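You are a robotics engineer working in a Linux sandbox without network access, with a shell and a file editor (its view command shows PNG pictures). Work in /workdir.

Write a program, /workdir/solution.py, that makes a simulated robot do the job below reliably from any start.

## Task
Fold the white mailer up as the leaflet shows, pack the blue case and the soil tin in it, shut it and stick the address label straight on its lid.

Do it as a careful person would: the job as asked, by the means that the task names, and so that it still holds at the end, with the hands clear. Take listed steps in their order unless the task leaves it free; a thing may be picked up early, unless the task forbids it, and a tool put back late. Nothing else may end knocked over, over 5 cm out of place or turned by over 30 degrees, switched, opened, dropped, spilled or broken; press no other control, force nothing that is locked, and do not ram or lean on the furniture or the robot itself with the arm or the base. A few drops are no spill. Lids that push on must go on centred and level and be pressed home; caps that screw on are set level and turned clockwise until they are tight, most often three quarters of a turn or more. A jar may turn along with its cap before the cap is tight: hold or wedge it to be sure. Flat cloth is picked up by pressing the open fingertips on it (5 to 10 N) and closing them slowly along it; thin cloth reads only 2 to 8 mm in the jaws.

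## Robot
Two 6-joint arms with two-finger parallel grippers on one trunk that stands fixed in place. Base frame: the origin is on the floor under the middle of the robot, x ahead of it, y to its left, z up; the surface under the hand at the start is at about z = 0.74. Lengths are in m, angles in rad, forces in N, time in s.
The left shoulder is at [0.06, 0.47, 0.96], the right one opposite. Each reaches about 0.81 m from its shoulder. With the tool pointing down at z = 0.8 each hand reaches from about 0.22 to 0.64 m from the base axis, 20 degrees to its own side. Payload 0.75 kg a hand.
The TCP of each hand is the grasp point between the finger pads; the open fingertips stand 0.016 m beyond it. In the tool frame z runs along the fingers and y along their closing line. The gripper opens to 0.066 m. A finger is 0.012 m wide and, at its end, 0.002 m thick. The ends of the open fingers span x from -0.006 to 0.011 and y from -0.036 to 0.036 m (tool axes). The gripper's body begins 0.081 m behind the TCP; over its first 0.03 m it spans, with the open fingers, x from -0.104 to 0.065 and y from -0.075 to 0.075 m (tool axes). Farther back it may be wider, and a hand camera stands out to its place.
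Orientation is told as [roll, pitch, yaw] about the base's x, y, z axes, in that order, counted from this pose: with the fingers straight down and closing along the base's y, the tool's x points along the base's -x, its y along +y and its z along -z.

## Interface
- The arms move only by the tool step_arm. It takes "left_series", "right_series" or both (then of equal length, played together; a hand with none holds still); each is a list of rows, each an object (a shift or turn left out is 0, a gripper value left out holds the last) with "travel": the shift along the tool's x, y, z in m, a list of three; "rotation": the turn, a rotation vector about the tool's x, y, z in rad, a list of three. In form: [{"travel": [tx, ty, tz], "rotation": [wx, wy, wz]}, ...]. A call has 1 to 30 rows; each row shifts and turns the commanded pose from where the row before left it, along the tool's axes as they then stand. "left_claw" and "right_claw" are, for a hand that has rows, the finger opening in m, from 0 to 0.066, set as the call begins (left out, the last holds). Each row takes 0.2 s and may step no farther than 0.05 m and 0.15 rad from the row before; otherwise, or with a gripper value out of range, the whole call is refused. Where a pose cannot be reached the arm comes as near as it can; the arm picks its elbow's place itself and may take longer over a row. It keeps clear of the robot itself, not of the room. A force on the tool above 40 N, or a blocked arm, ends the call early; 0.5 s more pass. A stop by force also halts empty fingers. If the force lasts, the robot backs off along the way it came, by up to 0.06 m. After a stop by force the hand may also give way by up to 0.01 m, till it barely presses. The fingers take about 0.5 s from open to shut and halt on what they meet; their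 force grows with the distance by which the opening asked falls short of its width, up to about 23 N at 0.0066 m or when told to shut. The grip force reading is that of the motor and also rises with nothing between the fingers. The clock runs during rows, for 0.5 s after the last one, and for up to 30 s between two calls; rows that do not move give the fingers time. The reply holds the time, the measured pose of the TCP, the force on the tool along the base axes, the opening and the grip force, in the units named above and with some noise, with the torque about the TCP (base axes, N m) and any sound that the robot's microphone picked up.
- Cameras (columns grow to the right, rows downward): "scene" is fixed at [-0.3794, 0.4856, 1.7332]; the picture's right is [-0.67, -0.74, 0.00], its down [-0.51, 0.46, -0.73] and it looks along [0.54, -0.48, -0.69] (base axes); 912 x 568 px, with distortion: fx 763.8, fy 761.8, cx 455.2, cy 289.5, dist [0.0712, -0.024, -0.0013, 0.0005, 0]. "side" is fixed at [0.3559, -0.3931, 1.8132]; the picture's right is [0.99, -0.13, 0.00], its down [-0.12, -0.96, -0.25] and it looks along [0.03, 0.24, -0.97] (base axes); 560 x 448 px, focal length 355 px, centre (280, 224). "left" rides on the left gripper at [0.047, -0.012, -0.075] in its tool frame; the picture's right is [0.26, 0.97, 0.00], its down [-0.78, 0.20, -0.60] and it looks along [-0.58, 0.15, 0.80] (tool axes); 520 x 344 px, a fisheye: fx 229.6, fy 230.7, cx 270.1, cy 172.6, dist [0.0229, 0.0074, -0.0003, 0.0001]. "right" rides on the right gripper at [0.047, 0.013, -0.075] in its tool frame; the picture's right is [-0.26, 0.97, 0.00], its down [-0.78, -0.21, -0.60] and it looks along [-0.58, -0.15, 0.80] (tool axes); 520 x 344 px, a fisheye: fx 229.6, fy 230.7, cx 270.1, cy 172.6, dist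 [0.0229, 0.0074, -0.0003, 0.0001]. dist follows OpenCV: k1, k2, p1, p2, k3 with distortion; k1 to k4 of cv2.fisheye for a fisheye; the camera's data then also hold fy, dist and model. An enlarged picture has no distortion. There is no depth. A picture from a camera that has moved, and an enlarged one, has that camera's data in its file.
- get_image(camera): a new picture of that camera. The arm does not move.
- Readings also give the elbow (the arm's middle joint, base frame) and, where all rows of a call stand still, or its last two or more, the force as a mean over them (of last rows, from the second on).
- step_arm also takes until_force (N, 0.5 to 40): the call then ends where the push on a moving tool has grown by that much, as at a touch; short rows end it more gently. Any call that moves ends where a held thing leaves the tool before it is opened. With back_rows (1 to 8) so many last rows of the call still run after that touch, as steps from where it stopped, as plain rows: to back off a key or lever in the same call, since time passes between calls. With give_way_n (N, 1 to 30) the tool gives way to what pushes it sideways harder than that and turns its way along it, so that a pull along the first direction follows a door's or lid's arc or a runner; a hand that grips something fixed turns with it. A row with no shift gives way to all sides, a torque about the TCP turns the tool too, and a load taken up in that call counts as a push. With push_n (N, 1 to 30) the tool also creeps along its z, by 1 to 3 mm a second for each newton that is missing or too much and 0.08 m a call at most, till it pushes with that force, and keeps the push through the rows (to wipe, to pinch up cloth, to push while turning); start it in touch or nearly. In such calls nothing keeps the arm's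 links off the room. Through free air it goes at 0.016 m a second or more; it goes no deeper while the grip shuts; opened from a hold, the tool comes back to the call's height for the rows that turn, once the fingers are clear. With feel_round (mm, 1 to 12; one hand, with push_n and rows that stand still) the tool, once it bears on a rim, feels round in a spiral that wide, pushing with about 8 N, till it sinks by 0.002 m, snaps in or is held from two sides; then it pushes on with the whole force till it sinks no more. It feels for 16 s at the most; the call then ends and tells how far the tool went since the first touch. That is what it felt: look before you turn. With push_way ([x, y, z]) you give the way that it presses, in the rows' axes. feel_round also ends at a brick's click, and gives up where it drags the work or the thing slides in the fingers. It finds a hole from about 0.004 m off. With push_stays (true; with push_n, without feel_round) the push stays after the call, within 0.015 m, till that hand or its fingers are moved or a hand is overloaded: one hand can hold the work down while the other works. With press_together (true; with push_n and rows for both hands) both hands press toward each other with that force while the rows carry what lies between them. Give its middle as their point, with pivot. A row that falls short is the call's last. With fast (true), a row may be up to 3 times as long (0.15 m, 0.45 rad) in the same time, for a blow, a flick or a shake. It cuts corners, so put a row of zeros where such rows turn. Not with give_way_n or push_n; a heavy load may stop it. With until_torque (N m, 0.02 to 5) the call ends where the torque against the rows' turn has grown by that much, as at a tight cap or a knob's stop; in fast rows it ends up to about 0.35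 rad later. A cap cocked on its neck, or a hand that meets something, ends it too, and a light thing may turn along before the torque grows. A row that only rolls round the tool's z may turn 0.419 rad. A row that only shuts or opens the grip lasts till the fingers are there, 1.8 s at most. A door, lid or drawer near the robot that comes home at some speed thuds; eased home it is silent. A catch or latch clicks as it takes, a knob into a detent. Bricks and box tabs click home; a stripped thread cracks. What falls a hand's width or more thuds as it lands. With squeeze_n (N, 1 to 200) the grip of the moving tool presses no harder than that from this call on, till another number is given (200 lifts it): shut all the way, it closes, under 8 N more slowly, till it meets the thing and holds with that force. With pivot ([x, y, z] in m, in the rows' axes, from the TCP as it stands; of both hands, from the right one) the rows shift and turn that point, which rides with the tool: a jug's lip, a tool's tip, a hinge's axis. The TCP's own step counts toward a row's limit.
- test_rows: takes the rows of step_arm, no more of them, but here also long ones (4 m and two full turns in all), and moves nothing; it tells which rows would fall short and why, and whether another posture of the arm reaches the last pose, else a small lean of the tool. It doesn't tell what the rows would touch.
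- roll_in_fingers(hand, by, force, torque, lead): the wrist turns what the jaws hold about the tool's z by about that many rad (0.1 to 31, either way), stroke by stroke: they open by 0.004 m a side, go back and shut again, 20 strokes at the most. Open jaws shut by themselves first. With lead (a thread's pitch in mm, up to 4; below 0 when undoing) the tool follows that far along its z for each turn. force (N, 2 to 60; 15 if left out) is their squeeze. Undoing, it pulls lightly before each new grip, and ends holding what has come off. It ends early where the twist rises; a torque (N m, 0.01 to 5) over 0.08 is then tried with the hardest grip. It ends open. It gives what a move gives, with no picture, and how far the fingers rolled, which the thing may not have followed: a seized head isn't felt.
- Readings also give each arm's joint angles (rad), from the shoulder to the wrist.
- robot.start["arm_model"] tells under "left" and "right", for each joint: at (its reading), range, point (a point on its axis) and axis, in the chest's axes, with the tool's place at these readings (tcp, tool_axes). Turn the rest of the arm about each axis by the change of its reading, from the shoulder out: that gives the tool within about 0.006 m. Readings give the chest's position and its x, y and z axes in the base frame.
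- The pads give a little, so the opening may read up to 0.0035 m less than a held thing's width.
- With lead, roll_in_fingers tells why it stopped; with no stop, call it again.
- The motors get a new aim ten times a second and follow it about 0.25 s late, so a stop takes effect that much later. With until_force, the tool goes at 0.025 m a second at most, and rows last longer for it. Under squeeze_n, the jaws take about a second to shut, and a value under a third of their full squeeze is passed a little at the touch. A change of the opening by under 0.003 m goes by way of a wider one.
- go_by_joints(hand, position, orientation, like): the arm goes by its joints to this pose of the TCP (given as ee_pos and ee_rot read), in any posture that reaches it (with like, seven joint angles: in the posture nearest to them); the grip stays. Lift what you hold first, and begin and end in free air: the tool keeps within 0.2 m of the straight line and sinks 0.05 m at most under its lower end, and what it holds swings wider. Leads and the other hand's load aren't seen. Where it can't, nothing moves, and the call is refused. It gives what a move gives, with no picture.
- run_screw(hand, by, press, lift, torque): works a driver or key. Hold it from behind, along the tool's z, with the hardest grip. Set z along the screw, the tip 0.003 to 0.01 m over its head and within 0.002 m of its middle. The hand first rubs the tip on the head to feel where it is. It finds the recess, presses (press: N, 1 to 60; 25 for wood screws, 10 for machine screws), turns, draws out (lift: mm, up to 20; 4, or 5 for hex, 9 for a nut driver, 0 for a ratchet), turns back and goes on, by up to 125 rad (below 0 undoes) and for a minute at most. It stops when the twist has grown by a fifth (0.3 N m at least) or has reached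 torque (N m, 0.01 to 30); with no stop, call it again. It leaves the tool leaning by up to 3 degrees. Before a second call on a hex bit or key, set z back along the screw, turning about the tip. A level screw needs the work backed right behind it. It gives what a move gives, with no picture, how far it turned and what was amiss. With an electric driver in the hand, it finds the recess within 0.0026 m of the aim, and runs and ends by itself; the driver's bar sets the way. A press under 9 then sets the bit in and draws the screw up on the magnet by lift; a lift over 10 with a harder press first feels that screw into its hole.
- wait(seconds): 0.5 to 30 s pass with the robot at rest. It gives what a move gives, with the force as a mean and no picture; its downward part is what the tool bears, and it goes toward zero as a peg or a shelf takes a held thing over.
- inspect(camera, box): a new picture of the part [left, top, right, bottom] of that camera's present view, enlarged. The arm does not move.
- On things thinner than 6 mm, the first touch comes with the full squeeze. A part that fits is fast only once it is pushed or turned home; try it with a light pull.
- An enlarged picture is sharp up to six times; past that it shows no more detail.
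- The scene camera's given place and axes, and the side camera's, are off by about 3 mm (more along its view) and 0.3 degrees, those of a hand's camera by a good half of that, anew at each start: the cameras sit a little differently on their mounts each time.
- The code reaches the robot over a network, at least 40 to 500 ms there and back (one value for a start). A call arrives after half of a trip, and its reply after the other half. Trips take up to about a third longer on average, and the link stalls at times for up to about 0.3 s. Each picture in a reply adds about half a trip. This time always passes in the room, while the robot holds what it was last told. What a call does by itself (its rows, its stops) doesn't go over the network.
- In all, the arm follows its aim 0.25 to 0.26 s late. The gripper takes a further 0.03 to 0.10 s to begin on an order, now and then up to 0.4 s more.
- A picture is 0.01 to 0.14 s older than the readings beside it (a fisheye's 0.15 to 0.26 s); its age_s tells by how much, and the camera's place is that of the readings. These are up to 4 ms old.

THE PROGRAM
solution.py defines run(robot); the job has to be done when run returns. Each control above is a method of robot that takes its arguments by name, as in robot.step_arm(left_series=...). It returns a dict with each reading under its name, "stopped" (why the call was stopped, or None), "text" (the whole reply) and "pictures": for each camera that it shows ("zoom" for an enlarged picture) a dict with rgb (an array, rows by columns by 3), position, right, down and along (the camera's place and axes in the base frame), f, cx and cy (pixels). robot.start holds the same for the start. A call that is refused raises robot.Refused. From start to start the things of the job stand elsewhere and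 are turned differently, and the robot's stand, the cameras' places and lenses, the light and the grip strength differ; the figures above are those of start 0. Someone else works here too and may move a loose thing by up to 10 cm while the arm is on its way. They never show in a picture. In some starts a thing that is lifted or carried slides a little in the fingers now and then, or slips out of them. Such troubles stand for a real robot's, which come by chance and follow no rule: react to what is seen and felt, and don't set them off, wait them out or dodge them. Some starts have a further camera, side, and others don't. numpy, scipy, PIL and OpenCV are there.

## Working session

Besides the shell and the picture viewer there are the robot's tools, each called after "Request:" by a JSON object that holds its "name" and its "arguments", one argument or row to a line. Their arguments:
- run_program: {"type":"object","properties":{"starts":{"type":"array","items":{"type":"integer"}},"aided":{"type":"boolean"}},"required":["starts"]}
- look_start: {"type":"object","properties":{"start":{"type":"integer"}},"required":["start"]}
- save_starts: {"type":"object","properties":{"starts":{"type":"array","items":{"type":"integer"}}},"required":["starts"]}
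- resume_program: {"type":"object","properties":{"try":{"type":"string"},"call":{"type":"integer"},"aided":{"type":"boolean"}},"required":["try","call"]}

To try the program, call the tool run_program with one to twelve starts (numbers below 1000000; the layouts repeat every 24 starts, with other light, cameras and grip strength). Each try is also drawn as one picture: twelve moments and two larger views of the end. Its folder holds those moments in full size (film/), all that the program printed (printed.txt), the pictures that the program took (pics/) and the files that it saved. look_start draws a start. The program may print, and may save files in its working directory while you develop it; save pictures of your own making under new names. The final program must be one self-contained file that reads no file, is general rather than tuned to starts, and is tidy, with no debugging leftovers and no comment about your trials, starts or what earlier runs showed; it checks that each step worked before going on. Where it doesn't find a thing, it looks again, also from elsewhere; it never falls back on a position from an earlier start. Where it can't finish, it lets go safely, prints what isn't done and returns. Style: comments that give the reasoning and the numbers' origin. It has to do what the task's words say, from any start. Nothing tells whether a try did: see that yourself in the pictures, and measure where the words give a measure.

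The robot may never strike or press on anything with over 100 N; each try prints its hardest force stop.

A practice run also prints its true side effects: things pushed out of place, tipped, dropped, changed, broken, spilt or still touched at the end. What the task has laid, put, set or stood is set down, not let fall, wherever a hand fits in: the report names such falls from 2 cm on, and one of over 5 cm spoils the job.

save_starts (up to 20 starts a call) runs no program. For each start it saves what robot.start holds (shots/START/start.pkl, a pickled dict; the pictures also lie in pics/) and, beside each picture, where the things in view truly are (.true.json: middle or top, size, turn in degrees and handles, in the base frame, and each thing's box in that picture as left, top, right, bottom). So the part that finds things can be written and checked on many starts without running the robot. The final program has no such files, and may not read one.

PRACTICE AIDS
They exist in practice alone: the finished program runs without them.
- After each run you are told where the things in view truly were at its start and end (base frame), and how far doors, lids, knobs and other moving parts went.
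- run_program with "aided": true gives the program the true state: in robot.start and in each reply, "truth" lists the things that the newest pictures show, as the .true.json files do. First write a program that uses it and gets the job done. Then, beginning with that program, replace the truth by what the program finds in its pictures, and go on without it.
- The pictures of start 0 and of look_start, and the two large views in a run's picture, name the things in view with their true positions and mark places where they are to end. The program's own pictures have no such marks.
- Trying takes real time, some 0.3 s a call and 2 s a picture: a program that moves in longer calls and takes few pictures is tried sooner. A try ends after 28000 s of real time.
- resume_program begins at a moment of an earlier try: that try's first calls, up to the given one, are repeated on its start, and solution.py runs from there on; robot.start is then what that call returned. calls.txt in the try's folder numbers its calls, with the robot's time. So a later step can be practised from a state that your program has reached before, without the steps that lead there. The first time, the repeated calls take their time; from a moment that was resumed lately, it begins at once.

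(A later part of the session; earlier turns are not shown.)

```bash
cd /workdir; ls; ls src dev; wc -l src/*.py
```

```text
dev
pics
runs
shots
snap.png
solution.py
src
start0
dev:
B.py
C.py
D.py
L.py
__pycache__
arm.py
bot.py
build.py
ed.py
env.py
fit0.py
fold.py
geo.py
hook.py
kin0.py
klog.txt
lib0.py
mock.py
opt.py
p.py
plan_test.py
run1.py
seq.py
tr.sh
util.py

src:
p1_geometry.py
p2_arm.py
p3_shapes.py
p4_vision.py
p5_motion.py
p6_folding.py
p7_closing.py
p8_planning.py
p9_job.py
  140 src/p1_geometry.py
  138 src/p2_arm.py
  194 src/p3_shapes.py
  236 src/p4_vision.py
  275 src/p5_motion.py
  271 src/p6_folding.py
  310 src/p7_closing.py
  179 src/p8_planning.py
  158 src/p9_job.py
 1901 total
```

```bash
cd /workdir; cat src/p1*.py src/p2*.py
```

```text
"""Fold the white mailer, pack the blue case and the soil tin, shut it and stick the label on.

Card springs back to about 0.55 of the angle it was folded to, so each flap is first prised off
the table and folded well past its place. The rolled side walls then lock the tray, the things go
in, the lid is creased and steered shut, and the label is laid on and wiped down. The cameras
measure the mailer before and after each step, and a step that did not take is done again.

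Lengths are in mm, angles in degrees (joints in rad), forces in N. The room frame is the base
frame with z counted from the table top. The mailer's frame lies in the middle of its floor, with
X along its length and Y toward its lid. A side is +1 for right and -1 for left, both for the
hands and for the mailer's two ends.
"""
import copy
import itertools
import re
from collections import Counter, namedtuple
from contextlib import suppress
from functools import partial

import cv2
import numpy as np
from scipy.ndimage import distance_transform_edt, map_coordinates, minimum_filter
from scipy.spatial import cKDTree
from scipy.spatial.transform import Rotation

X, Y, Z = np.eye(3)
ZERO = np.zeros(3)
TABLE = 740.0 * Z       # the table top in the base frame, from the task
SIDES = (1, -1)


class Setback(Exception):
    """A step went wrong in a way that another try may mend."""


class Stuck(Exception):
    """The job cannot go on."""


# ---------------------------------------------------------------------------------------------
# Geometry
# ---------------------------------------------------------------------------------------------

def unit(v):
    return v / np.linalg.norm(v, axis=-1, keepdims=True)


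def wrap(angle, period=360):
    return (angle + period / 2) % period - period / 2


def turn(axis, angle):
    """Rotation matrices about a unit axis, for one angle or an array of them."""
    a = np.radians(angle)[..., None, None]
    K = np.array([[0, -axis[2], axis[1]], [axis[2], 0, -axis[0]], [-axis[1], axis[0], 0]])
    return np.eye(3) + np.sin(a) * K + (1 - np.cos(a)) * (K @ K)


def rotvec(R):
    return Rotation.from_matrix(R).as_rotvec()


def rotation(w):
    return Rotation.from_rotvec(w).as_matrix()


def polar(u, v, angle):
    """The direction that lies `angle` from u toward v."""
    return u * np.cos(np.radians(angle)) + v * np.sin(np.radians(angle))


def sweep(first, last, step):
    """Even values after `first` up to `last`, no more than `step` apart."""
    return np.linspace(first, last, max(1, int(np.ceil(abs(last - first) / step))) + 1)[1:]


def grid(*axes):
    return np.stack(np.meshgrid(*axes, indexing="ij"), -1).reshape(-1, len(axes))


class Pose:
    """A place with axes, or an array of them. Calling it maps points out of its frame."""

    def __init__(self, p=ZERO, R=np.eye(3)):
        self.p, self.R = np.asarray(p, float), np.asarray(R, float)

    def __call__(self, points):
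        points = np.asarray(points, float)
        return points @ np.swapaxes(self.R, -1, -2) + (self.p[..., None, :] if points.ndim > 1 else self.p)

    def __matmul__(self, other):
        return Pose(self.p + (self.R @ other.p[..., None])[..., 0], self.R @ other.R)

    def __add__(self, shift):
        return Pose(self.p + shift, self.R)

    def __getitem__(self, index):
        return Pose(self.p[index], self.R[index])

    def inverse(self):
        return Pose(R=np.swapaxes(self.R, -1, -2)) @ Pose(-self.p)

    def back(self, distance):
        """Drawn back along its own z, which for a hand is along the fingers."""
        return self + -distance * self.R[..., 2]

    def line(self, other, step, swing):
        """Poses on the straight way to `other`, at most `step` mm and `swing` degrees apart."""
        shift, w = other.p - self.p, rotvec(self.R.T @ other.R)
        parts = sweep(0, 1, 1 / max(np.linalg.norm(shift) / step, np.degrees(np.linalg.norm(w)) / swing, 1))
        return [Pose(self.p + u * shift, self.R @ rotation(u * w)) for u in parts]


def stack(poses):
    return Pose([a.p for a in poses], [a.R for a in poses])


def flat(x, y, yaw):
    """Frames that lie on the table."""
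    return Pose(np.stack([x, y, np.zeros_like(x)], -1), turn(Z, yaw))


def about(point, axis, angle):
    R = turn(axis, angle)
    return Pose(point - R @ point, R)


def twist(point, axis):
    """Velocity at the origin and spin of a unit turn about an axis through a point."""
    return np.concatenate([np.cross(point, axis), axis], -1)


def tool(fingers, closing, bulk):
    """Tool axes from the fingers' direction, their closing line and the side of the bulky mount."""
    z = unit(np.asarray(fingers, float))
    y = unit(closing - z * (z @ closing))
    x = np.cross(y, z)
    return np.c_[x, y, z] if x @ bulk < 0 else np.c_[-x, -y, z]


# ---------------------------------------------------------------------------------------------
# Arms. A hand's pose has the tool's axes and lies in the middle between the fingertips.
# ---------------------------------------------------------------------------------------------

TIP = np.array([2.5, 0.0, 16.0])        # that middle, from the TCP (the task's finger figures)
DOWN = np.diag([-1.0, 1.0, -1.0])       # tool axes at roll = pitch = yaw = 0
# Links, from arm_model. With all joints at zero the arm points straight up.
UPPER_ARM, FOREARM, WRIST = np.array([59.5, 0.0, 300.0]), 300.0, 199.8
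JOINT_AXES = (Z, Y, Y, Z, Y, Z)
# The ranges of arm_model, less room for the reading errors, a stretched elbow and a straight wrist.
JOINT_LOW = np.radians([-168, -98, 22, -168, 10, -169])
JOINT_HIGH = np.radians([168, 66, 172, 168, 121, 169])
STIFFNESS = 1e3 * np.array([80, 200, 190, 20, 100, 50])     # N mm per rad, from the sag under load


def block(x, y, z):
    """Points on the faces of a box, about 10 mm apart."""
    points = grid(*[np.linspace(a, b, 2 + int((b - a) / 11)) for a, b in (x, y, z)])
    return points[((points == points.min(0)) | (points == points.max(0))).any(1)]


# The gripper behind its fingers, measured in the pictures: rail, plate, camera, mount and motor.
GRIPPER = np.vstack([block((-20, 25), (-76, 76), (-99, -73)), block((-35, 32), (-50, 50), (-104, -97)),
                     block((45, 66), (-22, 22), (-94, -71)), block((-110, -35), (-26, 26), (-137, -94)),
                     block((-35, 20), (-22, 22), (-215, -99))]) - TIP
# One finger of the shut gripper: a wedge that grows from 12 x 2 mm to 57 x 26 mm.
FINGER = np.array([(x * min(6 + 0.34 * d, 28.5), y, -d) for d in range(0, 90, 6) for x in (-1, -0.5, 0, 0.5, 1)
                   for y in (0.08 * d, min(2 + 0.47 * d, 26))])


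def gripper_points(gap):
    return np.vstack([(FINGER + gap / 2 * Y) * (1, s, 1) for s in SIDES] + [GRIPPER])


def fingertip(place, R, toward, gap):
    """The pose that puts the lowest corner of one fingertip, that toward a direction, at a place."""
    corner = (-6 * np.clip(R[2, 0] / 0.1, -1, 1), np.sign(R[:, 1] @ toward) * (gap / 2 + 1), 0)
    return Pose(place - R @ corner, R)


Move = namedtuple("Move", "hand poses claw push")


class Hand:
    """One arm: its kinematics, the errors of its readings and what it was last told."""

    def __init__(self, start, side):
        self.side, self.name = side, "right" if side > 0 else "left"
        shoulder = np.add(start["arm_model"][self.name]["point"][1], start["chest position"])
        self.shoulder = 1e3 * shoulder - TABLE
        self.offset = np.zeros(6)       # true joints less read ones; the hand's camera finds them
        # Friction and weight keep each joint short of its aim. That lag is learnt on the way, as
        # weights of the terms of lag_terms(), beginning with what is usual for these arms.
        self.lag = 1e-3 * np.array([[0, 5, 0], [0, 11, 16], [0, 10, 9], [0, 3, 25], [0, 3, 14], [0, 5, 0]], float)
        self.lag_doubt = np.array([np.diag([2e-3, 3e-3, 8e-3]) ** 2] * 6)
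        self.read(start)
        self.rest()
        self.claw = self.gap

    def to(self, *poses, claw=None, push=None):
        """A move through poses, with a new opening and a new force to press with, if given."""
        return Move(self, poses, claw, None if push is None else tuple(push))

    def read(self, reply):
        tcp = Pose(1e3 * np.array(reply[self.name + "_ee_pos"]) - TABLE,
                   Rotation.from_euler("xyz", reply[self.name + "_ee_rot"]).as_matrix() @ DOWN)
        self.told = tcp @ Pose(TIP)
        self.q = self.joints(self.told)         # steadier than the joint readings
        self.gap = 1e3 * reply[self.name + "_finger_gap"]
        self.posture = reply[self.name + "_joint angles"]

    def rest(self):
        """At the start and after a stop the robot aims at about where the hand is."""
        self.aim, self.goal, self.aim_known = self.told, self.pose(), False
        self.way, self.push = np.zeros(6), ZERO

    def pose(self):
        return self.chain(self.q + self.offset)[0]

    def chain(self, q):
        """The hand's pose and the joints' twists, for one set of joints or an array of them."""
        frame, twists = Pose(self.shoulder), []
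        links = (ZERO, UPPER_ARM, FOREARM * Z, ZERO, ZERO, WRIST * Z + TIP)
        for axis, angle, link in zip(JOINT_AXES, np.moveaxis(np.degrees(q), -1, 0), links):
            frame = frame @ Pose(R=turn(axis, angle))
            twists.append(twist(frame.p, frame.R @ axis))
            frame = frame @ Pose(link)
        return frame, np.stack(twists, -2)

    def joints(self, pose):
        """Joints for poses, with the elbow up and the wrist bent down."""
        w = pose(-TIP - WRIST * Z) - self.shoulder
        upper, crook = np.linalg.norm(UPPER_ARM), np.arctan2(UPPER_ARM[0], UPPER_ARM[2])
        d = np.clip(np.linalg.norm(w, axis=-1), 10, upper + FOREARM - 1e-3)
        heading, pitch = np.arctan2(w[..., 1], w[..., 0]), np.arctan2(np.hypot(w[..., 0], w[..., 1]), w[..., 2])
        lift = pitch - np.arccos((upper ** 2 + d * d - FOREARM ** 2) / (2 * upper * d)) - crook
        slope = pitch + np.arccos((FOREARM ** 2 + d * d - upper ** 2) / (2 * FOREARM * d))
        M = turn(Y, -np.degrees(slope)) @ turn(Z, -np.degrees(heading)) @ pose.R
        return np.stack([heading, lift, slope - lift, np.arctan2(M[..., 1, 2], M[..., 0, 2]),
                         np.arccos(np.clip(M[..., 2, 2], -1, 1)), np.arctan2(M[..., 2, 1], -M[..., 2, 0])], -1)

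    def leeway(self, pose):
        """Degrees to the nearest joint limit; below zero a pose is out of reach."""
        q = self.joints(pose)
        return np.degrees(np.minimum(q - JOINT_LOW, JOINT_HIGH - q).min(-1))

    def torques(self, q, point, force):
        """What the joints bear for a force at a point of the hand, in N mm."""
        pose, twists = self.chain(q)
        return twists @ np.r_[force, np.cross(pose(point), force)]

    def lag_terms(self, q):
        """For each joint: a constant, the way it last moved, and the lever of the hand's weight."""
        return np.c_[np.ones(6), self.way, self.torques(q, -110 * Z, Z) / 400]

    def aims(self, path, pushes):
        """What to command so that the soft joints follow a path and press with given forces."""
        at, aims = self.q + self.offset, []
        self.run = np.zeros(6)          # how far each joint has gone one way
        for q, push in zip(path, pushes):
            moves = np.abs(q - at) > 7e-4
            way = np.where(moves, np.sign(q - at), self.way)
            self.run = np.where(way == self.way, self.run, 0) + moves * np.abs(q - at)
            self.way, at = way, np.where(moves, q, at)
            lead = (self.lag * self.lag_terms(q)).sum(1) + self.torques(q, ZERO, push) / STIFFNESS
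            aims.append(self.chain(q - self.offset + lead)[0])
        return aims

    def learn(self):
        """Kalman update of the lag after a move through free air."""
        lags, terms = self.joints(self.aim) - self.q, self.lag_terms(self.q + self.offset)
        for j in np.flatnonzero((self.run > 3e-3) & self.aim_known):
            P = self.lag_doubt[j] + np.diag([7e-4, 3e-4, 0]) ** 2
            gain = P @ terms[j] / (terms[j] @ P @ terms[j] + 1.5e-3 ** 2)
            self.lag[j] += gain * (lags[j] - terms[j] @ self.lag[j])
            self.lag_doubt[j] = P - np.outer(gain, terms[j] @ P)
```

```bash
cd /workdir; cat src/p3*.py src/p4*.py
```

```text
# ---------------------------------------------------------------------------------------------
# Models of the things, measured in enlarged pictures
# ---------------------------------------------------------------------------------------------

CARD = 3.0      # the card's thickness; the creases lie half way through it
Panel = namedtuple("Panel", "parent hinge axis outline")


def mirrored(half):
    return half + [(-x, y) for x, y in reversed(half)]


def mailer_panels():
    """The flat blank. A crease's angle counts from flat, and grows as its panel folds inward."""
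    panels = {
        "floor": Panel(None, None, None, mirrored([(93, -59), (93, 59)])),
        "front": Panel("floor", (0, -59), -X, mirrored([(0, -108), (11, -117.3), (90, -117.3), (90, -59)])),
        "back": Panel("floor", (0, 59), X, mirrored([(90, 59), (90, 117)])),
        "lid": Panel("back", (0, 117), X, mirrored([(82.5, 117), (82.5, 231.5)])),
        "tuck": Panel("lid", (0, 231.5), X, mirrored([(78.5, 231.5), (78.5, 262.5), (76.8, 271), (72, 278),
                                                     (65, 282.8), (56.5, 284.5)])),
    }
    ear = [(90, 62), (146.3, 66), (146.3, 99.3), (121, 113.5), (90, 115.3)]
    inner = [(158, 57), (216, 53.8), (216, 43), (219.5, 41), (219.5, 21), (216, 19)]
    for s in SIDES:
        for name, parent, x, outline in (
                ("front ear", "front", 90, [(x, -y) for x, y in ear]),
                ("back ear", "back", 90, ear),
                ("wing", "lid", 82.5, [(82.5, 120), (92, 122), (99, 126), (107, 132), (114, 140), (121, 149),
                                       (132.5, 168.5), (132.5, 208.5), (82.5, 225.5)]),
                ("outer", "floor", 93, [(93, -60.8), (151, -60.8), (151, 60.8), (93, 60.8)]),
                ("rim", ("outer", s), 151, [(151, -58), (158, -57), (158, 57), (151, 58)]),
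                ("inner", ("rim", s), 158, inner + [(x, -y) for x, y in reversed(inner)])):
            panels[name, s] = Panel(parent, (s * x, 0), -s * Y, [(s * x, y) for x, y in outline])
    return panels


def side_wall(s, outer, rim, inner):
    return {("outer", s): outer, ("rim", s): rim, ("inner", s): inner}


def rolled_wall(s):
    """With its tabs in their slots, the inner wall hangs straight down."""
    return side_wall(s, 90, 80, 100)


class Shape:
    """Flat panels joined by creases. Its state holds its place, its turn and each crease's angle."""

    def __init__(self, panels, thickness=0.0, **state):
        self.panels, self.thickness = panels, thickness
        self.names = list(panels)
        self.state = dict.fromkeys(["x", "y", "z", "roll", "pitch", "yaw"] + self.names[1:], 0.0)
        self.state.update(state)
        creases = {name: (np.array([*p.hinge, 0]), p.axis) for name, p in panels.items() if p.parent}
        rim, face, self.hulls = [], [], []
        for i, (name, panel) in enumerate(panels.items()):
            corners = np.c_[panel.outline, np.zeros(len(panel.outline))]
            if np.cross(corners, np.roll(corners, -1, 0))[:, 2].sum() < 0:
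                corners = corners[::-1]
            joints = [creases[n] for n in creases if name in (n, panels[n].parent)]
            for a, b in zip(corners, np.roll(corners, -1, 0)):
                cut = not any(np.abs(np.cross([a - c, b - c], axis)).max() < 0.1 for c, axis in joints)
                count = int(round(np.linalg.norm(b - a) / 7))
                rim += [(i, cut, *(a + (b - a) * (k + 0.5) / count), *np.cross(unit(b - a), Z)) for k in range(count)]
            hull = cv2.convexHull(corners[:, :2].astype(np.float32))[:, 0]
            normals = unit((np.roll(hull, -1, 0) - hull)[:, ::-1] * (1, -1))
            self.hulls.append((normals.T, (normals * hull).sum(1)))
            inside = grid(*[np.arange(a + 3, b, 6) for a, b in zip(hull.min(0), hull.max(0))])
            face += [(i, x, y, 0) for x, y in inside[self.covers(i, inside, -2)]]
        self.rim, self.face = np.array(rim), np.array(face)

    def __getitem__(self, key):
        return self.state[key]

    def but(self, changes):
        """A copy with other values in its state."""
        other = copy.copy(self)
        other.state = {**self.state, **changes}
        return other

    def frame(self):
        return flat(self["x"], self["y"], self["yaw"])

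    def covers(self, index, points, margin=0.0):
        normals, distances = self.hulls[index]
        return (points[:, :2] @ normals < distances + margin).all(1)

    def folds(self):
        """Each panel's frame within the shape's own."""
        frames = {None: Pose()}
        for name, panel in self.panels.items():
            hinge = about(np.array([*panel.hinge, self.thickness / 2]), panel.axis, self[name]) if panel.parent else Pose()
            frames[name] = frames[panel.parent] @ hinge
        return frames

    def frames(self):
        """The panels' frames in the room."""
        body = self.frame() @ Pose(self["z"] * Z, turn(X, self["roll"]) @ turn(Y, self["pitch"]))
        folds = self.folds()
        return body @ stack([folds[name] for name in self.names])

    def points(self):
        """Points all over the panels, in the room."""
        both = np.vstack([self.face, self.rim[:, [0, 2, 3, 4]]])
        return (self.frames()[both[:, 0].astype(int)] @ Pose(both[:, 1:] + self.thickness / 2 * Z)).p

    def carried_by(self, crease):
        """Which panels move with a crease."""
        moved = {crease}
        for name, panel in self.panels.items():
            if panel.parent in moved:
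                moved.add(name)
        return np.array([name in moved for name in self.names])

    def twists(self, key, frames):
        """How each panel moves per mm or degree of one value of the state."""
        moved = np.ones(len(self.names))
        if key in ("x", "y", "z"):
            return np.outer(moved, np.eye(6)["xyz".index(key)])
        if key in self.panels:
            frame, panel = frames[self.names.index(key)], self.panels[key]
            point, axis, moved = frame((*panel.hinge, self.thickness / 2)), frame.R @ panel.axis, self.carried_by(key)
        else:
            point, axis = frames.p[0], frames.R[0][:, ("roll", "pitch", "yaw").index(key)]
        return np.outer(moved, np.radians(twist(point, axis)))

    def hits(self, frames, eye, points):
        """For each panel, how far behind each point the line of sight meets it (inf for never)."""
        depth = np.full((len(self.names), len(points)), np.inf)
        distance = np.linalg.norm(points - eye, axis=1)
        inward = frames.inverse()
        for i, (origin, local) in enumerate(zip(inward(eye), inward(points))):
            t = (self.thickness / 2 - origin[2]) / (local[:, 2] - origin[2] + 1e-9)
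            met = (t > 0) & self.covers(i, origin + t[:, None] * (local - origin), 1.0)
            depth[i, met] = ((t - 1) * distance)[met]
        return depth

    def edges(self, frames, eye, panels=None):
        """Points of the outline that should show from `eye`.

        Returns their panels, their places, the outward direction square to the line of sight,
        and whether they stand against the background rather than against more card.
        """
        rim = self.rim if panels is None else self.rim[panels[self.rim[:, 0].astype(int)]]
        index, cut = rim[:, 0].astype(int), rim[:, 1] > 0
        at = frames[index] @ Pose(rim[:, 2:5] + self.thickness / 2 * Z)
        outward, normal, sight = (at.R @ rim[:, 5:, None])[..., 0], at.R[..., 2], unit(at.p - eye)
        facing = -(normal * sight).sum(1)
        across = unit(np.cross(np.cross(normal, outward), sight))
        across *= np.sign((across * outward).sum(1))[:, None]
        # A cut edge shows where the near face ends, a crease where its rounded back does; both
        # look 0.7 mm smaller than they are.
        points = at.p + self.thickness / 2 * np.where(cut[:, None], np.sign(facing)[:, None] * normal, across)
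        points -= 0.7 * outward
        inside, beyond = np.split(self.hits(frames, eye, np.r_[points - 2 * across, points + 4 * across]), 2, axis=1)
        inside[index, np.arange(len(index))] = beyond[index, np.arange(len(index))] = np.inf
        free = np.isinf(beyond.min(0))
        brown = cut & ((outward * sight).sum(1) < -0.35) & (beyond.min(0) > -2)
        shows = (inside.min(0) > -1) & (np.abs(facing) > 0.2) & (free | brown)
        return index[shows], points[shows], across[shows], free[shows]


def rectangle(width, length, sign=1):
    """Points round a rectangle, with the direction in which it grows brighter (sign 1: inward)."""
    sides = [(u * half + v * t, -sign * u) for u, v, half, span in ((X, Y, width / 2, length / 2), (Y, X, length / 2, width / 2))
             for t in np.arange(2 - span, span - 1)]
    return np.array(sides + [(-p, -n) for p, n in sides])[..., :2]


class Thing:
    """A loose thing, known by the outline of its top in one colour layer of the pictures."""

    def __init__(self, name, size, layer, outline, base):
        self.name, self.size, self.layer, self.outline = name, np.array(size), layer, outline
        self.frame = Pose(base * Z)         # under its middle
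        self.round = layer == "grey"
        self.grip, self.placed = None, False

    def points(self):
        return self.frame(block(*[(-half, half) for half in self.size[:2] / 2], (0, self.size[2])))


BOARD, FEEDER = 8.0, 75.0       # heights of the board under the case and the tin, and of the label feeder


def loose_things():
    """The case has a blue frame round a white sticker; the grey tin shows only by its circle."""
    circle = np.array([(22 * polar(X, Y, a), polar(X, Y, a)) for a in range(0, 360, 3)])[..., :2]
    return (Thing("blue case", (100, 34, 18), "blue", np.r_[rectangle(100, 34), rectangle(87, 24, -1)], BOARD),
            Thing("soil tin", (44, 44, 18), "grey", circle, BOARD),
            Thing("address label", (70, 85, 0), "red", rectangle(70, 85), FEEDER))


# ---------------------------------------------------------------------------------------------
# Vision: the models' outlines are fitted to the edges in the pictures
# ---------------------------------------------------------------------------------------------

# Spreads (mm along, and rad about, a camera's axes). The mounts' are those that the task gives.
FIXED_MOUNT = np.r_[3, 3, 6, np.radians([0.3, 0.3, 0.3])]
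HAND_MOUNT = np.r_[1.7, 1.7, 2.5, np.radians([0.2, 0.2, 0.2])]
FIXED_SHAKE = np.r_[1.0, 1.0, 1.0, np.radians([0.01, 0.01, 0.05])]      # left over in one picture
HAND_SHAKE = np.r_[0.5, 0.5, 0.5, np.radians([0.15, 0.15, 0.15])]
JOINT_SPREAD = np.radians([1.5, 1.5, 1.5, 3, 3, 3])


class Camera:
    def __init__(self, hand=None):
        self.hand = hand
        self.error = np.zeros(6)        # of its mount


class View:
    """One picture, with its lens and its place."""

    def __init__(self, picture, camera):
        self.camera, self.shake = camera, np.zeros(6)
        self.lens = {key: picture.get(key) for key in ("f", "fy", "cx", "cy", "dist", "model")}
        self.told = Pose(1e3 * np.array(picture["position"]) - TABLE,
                         np.c_[picture["right"], picture["down"], picture["along"]])
        if camera.hand:
            self.q, self.told = camera.hand.q, camera.hand.told.inverse() @ self.told
        self.rgb = np.asarray(picture["rgb"])
        r, g, b = np.moveaxis(cv2.GaussianBlur(self.rgb.astype(np.float32), (0, 0), 0.7), -1, 0)
        # Shade changes a colour's level but hardly its ratios. The table's green stands about 0.3
        # above the mean of red and blue, card about 0; r + b - g sets the two furthest apart.
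        self.green = np.clip(((g - (r + b) / 2) / ((r + g + b) / 3 + 10) - 0.06) / 0.08, 0, 1) * (g > r)
        self.white = r + b - g
        self.layers = {"blue": 2 * (b - r) / (b + r + 40), "red": np.log(r + 30), "grey": 3 * np.log(r + g + b + 90)}
        # The arms are the only dark grey things near the card.
        self.dark = (self.white < 0.36 * np.percentile(self.white[::4, ::4], 99)) & (self.green < 0.5)

    def pose(self):
        hand, error = self.camera.hand, self.camera.error + self.shake
        mount = self.told @ Pose(error[:3], rotation(error[3:]))
        return hand.chain(self.q + hand.offset)[0] @ mount if hand else mount

    def pixels(self, points):
        x, y, z = np.moveaxis(self.pose().inverse()(points), -1, 0)
        lens = self.lens
        if lens["model"] == "fisheye":
            r = np.hypot(x, y) + 1e-9
            angle = np.arctan2(r, z)
            scale = angle * np.polyval(np.r_[lens["dist"][::-1], 1], angle ** 2) / r
            u, v = np.where(angle < 1.1, x * scale, 1e3), y * scale     # black beyond 1.1 rad
        else:
            u, v = x / np.maximum(z, 1), y / np.maximum(z, 1)
            if lens["dist"] is not None:
                k1, k2, p1, p2, k3 = lens["dist"]
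                r2 = np.minimum(u * u + v * v, 1)
                scale = np.polyval([k3, k2, k1, 1], r2)
                u, v = (u * scale + 2 * p1 * u * v + p2 * (r2 + 2 * u * u),
                        v * scale + 2 * p2 * u * v + p1 * (r2 + 2 * v * v))
        return np.stack([lens["f"] * u + lens["cx"], (lens["fy"] or lens["f"]) * v + lens["cy"]], -1)

    def sample(self, points, *layers):
        """Each layer's values at points of the room; nan outside the picture."""
        where = np.moveaxis(self.pixels(points)[..., ::-1], -1, 0)
        return [map_coordinates(layer, where, np.float32, order=1, cval=np.nan) for layer in layers]


Match = namedtuple("Match", "panel points across offset found open")


def card_edges(view, points, across, reach):
    """Looks for the end of something white within `reach` of each point, along `across`.

    Returns the offsets of the edges, which were found, and which points the robot doesn't hide.
    """
    pixel = np.median(np.linalg.norm(points - view.pose().p, axis=1)) / view.lens["f"]
    step = np.clip(0.6 * pixel, 0.5, 2)
    n, far = int(np.ceil(reach / step)), int(np.ceil(4.5 / step)) + 2
    offsets = np.arange(-n - far, n + far + 1) * step
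    white, green, dark = view.sample(points[:, None] + offsets[:, None] * across[:, None],
                                     view.white, view.green, view.dark)

    def shifted(layer, k):
        return layer[:, far + k:far + k + 2 * n + 1]

    inner, drop = shifted(white, -2), shifted(white, -2) - shifted(white, 2)
    robot = dark > 0.5
    good = (drop > 0.17 * inner + 4) & (shifted(green, -3) < 0.5) & ~shifted(robot, -3) & ~shifted(robot, far)
    offsets = offsets[far:-far]
    best = np.where(good, drop / (1 + 0.5 * (offsets / reach) ** 2), 0).argmax(1)
    found = good[np.arange(len(best)), best]
    hidden = shifted(robot, -far)[:, n] | shifted(robot, far)[:, n] | np.isnan(drop[:, n])
    return offsets[best], found, found | ~hidden


def match(view, shape, frames, reach, panels=None):
    index, points, across, _ = shape.edges(frames, view.pose().p, panels)
    if len(index) == 0:
        return Match(index, points, across, np.zeros(0), index > 0, index > 0)
    return Match(index, points, across, *card_edges(view, points, across, reach))


def fit(views, shape, spreads, reaches=(10, 6, 3, 3), prior=None, calibrate=False):
    """Moves the values named in `spreads` until the shape's outline lies on the edges.

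    This is robust Gauss-Newton with each value tied to its prior by its spread. To calibrate, the
    cameras' mounts and the arms' joint offsets move as well. Returns the spreads that remain.
    """
    keys, prior = list(spreads), prior or dict(shape.state)
    values = np.array([shape[key] - prior[key] for key in keys])
    unknowns = [(values, [spreads[key] for key in keys])]
    unknowns += [(view.shake, HAND_SHAKE if view.camera.hand else FIXED_SHAKE) for view in views]
    for camera in dict.fromkeys(view.camera for view in views if calibrate):
        unknowns.append((camera.error, HAND_MOUNT if camera.hand else FIXED_MOUNT))
        if camera.hand:
            unknowns.append((camera.hand.offset, JOINT_SPREAD))
    ends = np.cumsum([len(vector) for vector, _ in unknowns])
    columns = {id(vector): slice(end - len(vector), end) for (vector, _), end in zip(unknowns, ends)}
    tie = np.concatenate([spread for _, spread in unknowns]) ** -2.0
    for reach in reaches:
        frames, rows, offsets = shape.frames(), [], []
        twists = np.array([shape.twists(key, frames) for key in keys])
        for view in views:
            m = match(view, shape, frames, reach)
            lever = np.c_[m.across, np.cross(m.points, m.across)][m.found]
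            J, eye, hand = np.zeros((len(lever), len(tie))), view.pose(), view.camera.hand
            J[:, :len(keys)] = np.einsum("kni,ni->nk", twists[:, m.panel[m.found]], lever)
            J[:, columns[id(view.shake)]] = -lever @ np.r_[np.c_[eye.R.T, np.zeros((3, 3))], twist(eye.p, eye.R.T)].T
            if calibrate:
                J[:, columns[id(view.camera.error)]] = J[:, columns[id(view.shake)]]
                if hand:
                    J[:, columns[id(hand.offset)]] = -lever @ hand.chain(view.q + hand.offset)[1].T
            rows.append(J)
            offsets.append(m.offset[m.found])
        J, offsets = np.vstack(rows), np.concatenate(offsets)
        now, change = np.concatenate([vector for vector, _ in unknowns]), np.zeros(len(tie))
        for scale in reach * np.array([1, 0.6, 0.4, 0.3]):
            # Neighbouring points share their errors, so each counts as good to 1.5 mm only.
            weight = 1 / (1 + ((offsets - J @ change) / scale) ** 2) ** 2 / 1.5 ** 2
            H = J.T @ (J * weight[:, None]) + np.diag(tie)
            change = np.linalg.solve(H, J.T @ (weight * offsets) - tie * now)
        for vector, _ in unknowns:
            vector += change[columns[id(vector)]]
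        shape.state.update({key: prior[key] + value for key, value in zip(keys, values)})
    return dict(zip(keys, np.sqrt(np.diag(np.linalg.inv(H)))))


def agreement(views, shape, panels=None, reach=2.5):
    """How many points of the outline lie on edges, and how many are open to view."""
    frames = shape.frames()
    matches = [match(view, shape, frames, reach, panels) for view in views]
    return (sum((m.found / (1 + (m.offset / reach) ** 2)).sum() for m in matches),
            sum(m.open.sum() for m in matches))


def search(views, shape, xs, ys, yaws):
    """Copies of the shape, best first, put where it would hide the table and have green round it."""
    places = grid(shape["x"] + xs, shape["y"] + ys, shape["yaw"] + yaws)
    moves, scores = flat(*places.T) @ shape.frame().inverse(), np.zeros(len(places))
    frames, step = shape.frames(), xs[1] - xs[0]
    for view in views:
        _, points, across, free = shape.edges(frames, view.pose().p)
        if free.sum() < 10:
            continue
        keep = np.flatnonzero(free)[::1 + free.sum() // 70]
        blur = 0.4 * step * view.lens["f"] / np.linalg.norm(frames.p[0] - view.pose().p)
        for sign, layer in ((1, view.green), (-1, ~view.dark - 2.5 * view.green)):
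            probes = (points + sign * 0.7 * step * across)[keep]
            scores += np.nan_to_num(view.sample(moves(probes), cv2.GaussianBlur(layer, (0, 0), blur))[0]).mean(1)
    while scores.max() > -np.inf:
        best = places[scores.argmax()]
        yield shape.but(dict(zip(("x", "y", "yaw"), best)))
        scores[(np.abs(places - best) < 2.5 * np.array([step, step, yaws[1] - yaws[0]])).all(1)] = -np.inf


def locate(views, shape, span, swing):
    """The place within `span` mm and `swing` degrees where the shape's outline fits best."""
    found = []
    shifts = np.arange(-span, span + 1, 20)
    for guess in itertools.islice(search(views, shape, shifts, shifts, np.arange(-swing, swing + 1, 10)), 8):
        for view in views:
            view.shake[:] = 0
        fit(views, guess, dict(x=30, y=30, yaw=10), (25, 15, 8, 4, 3))
        found.append((agreement(views, guess)[0], guess))
    return max(found, key=lambda pair: pair[0])[1]


def scan(views, shape, crease):
    """Tries a crease at all its angles and keeps that at which the panels it carries fit best."""
    options = [{crease: angle} for angle in range(-10, 131, 5)]
    if crease[0] == "outer":
        # A side wall is locked, or else its three creases have sprung back about alike.
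        options = [rolled_wall(crease[1])] + [side_wall(crease[1], angle, 0.8 * curl * angle, 10 + curl * angle)
                                              for angle in range(0, 76, 8) for curl in (0.4, 0.8, 1.2)]
    scores = []
    for option in options:
        found, shown = agreement(views, shape.but(option), shape.carried_by(crease), 4)
        scores.append(found - 0.4 * shown - abs(option[crease] - shape[crease]) / 20)
    shape.state.update(options[np.argmax(scores)])


def spot(views, thing, centre, span, base):
    """Where the thing's top shows best within `span` of a centre, if it stands at height `base`.

    Each picture is laid onto the plane of that top. The score is the mean agreement, up to 1,
    between the directions of the slopes there and those of the outline, in the pictures that see
    it best. A round thing may be lighter or darker than what lies behind, so its directions count
    with doubled angles. Returns the score and the thing's frame.
    """
    cell, half = 1.5, 38
    axis = cell * np.arange(-int(span / cell) - half, int(span / cell) + half + 1)
    plane = grid(centre[0] + axis, centre[1] + axis, [base + thing.size[2]]).reshape(len(axis), len(axis), 3)
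    power, fields = 1 + thing.round, []
    for view in views:
        pixel = np.linalg.norm(view.pose().p - plane[len(axis) // 2, len(axis) // 2]) / view.lens["f"]
        layer = cv2.GaussianBlur(view.layers[thing.layer], (0, 0), max(0.5 * cell / pixel, 0.3))
        slope = np.nan_to_num(np.tensordot([1, 1j], np.gradient(view.sample(plane, layer)[0]), 1))
        field = (slope / (np.abs(slope) + 0.03)) ** power
        fields.append(np.stack([field.real, field.imag], -1).astype(np.float32))

    def template(yaw):
        points, normals = (thing.outline @ [1, 1j] * np.exp(1j * np.radians(yaw))).T
        drawn = np.zeros((2 * half + 1, 2 * half + 1), complex)
        np.add.at(drawn, tuple(np.rint(np.array([points.real, points.imag]) / cell + half).astype(int)), normals ** power)
        return cv2.GaussianBlur(np.stack([drawn.real, drawn.imag], -1).astype(np.float32), (0, 0), 0.6) / len(points)

    total, best = sum(fields), (-np.inf,)
    for yaw in [0] if thing.round else range(0, 180, 2):
        _, score, _, (j, i) = cv2.minMaxLoc(cv2.matchTemplate(total, template(yaw), cv2.TM_CCORR))
        best = max(best, (score, i, j, yaw))
    _, i, j, yaw = best
    scores = [(field[i:i + 2 * half + 1, j:j + 2 * half + 1] * template(yaw)).sum() for field in fields]
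    # Of the two turns that look alike, that with y away from the robot suits the label on its feeder.
    return np.mean(sorted(scores)[-2:]), Pose((*plane[i + half, j + half, :2], base), turn(Z, yaw - 180))
```

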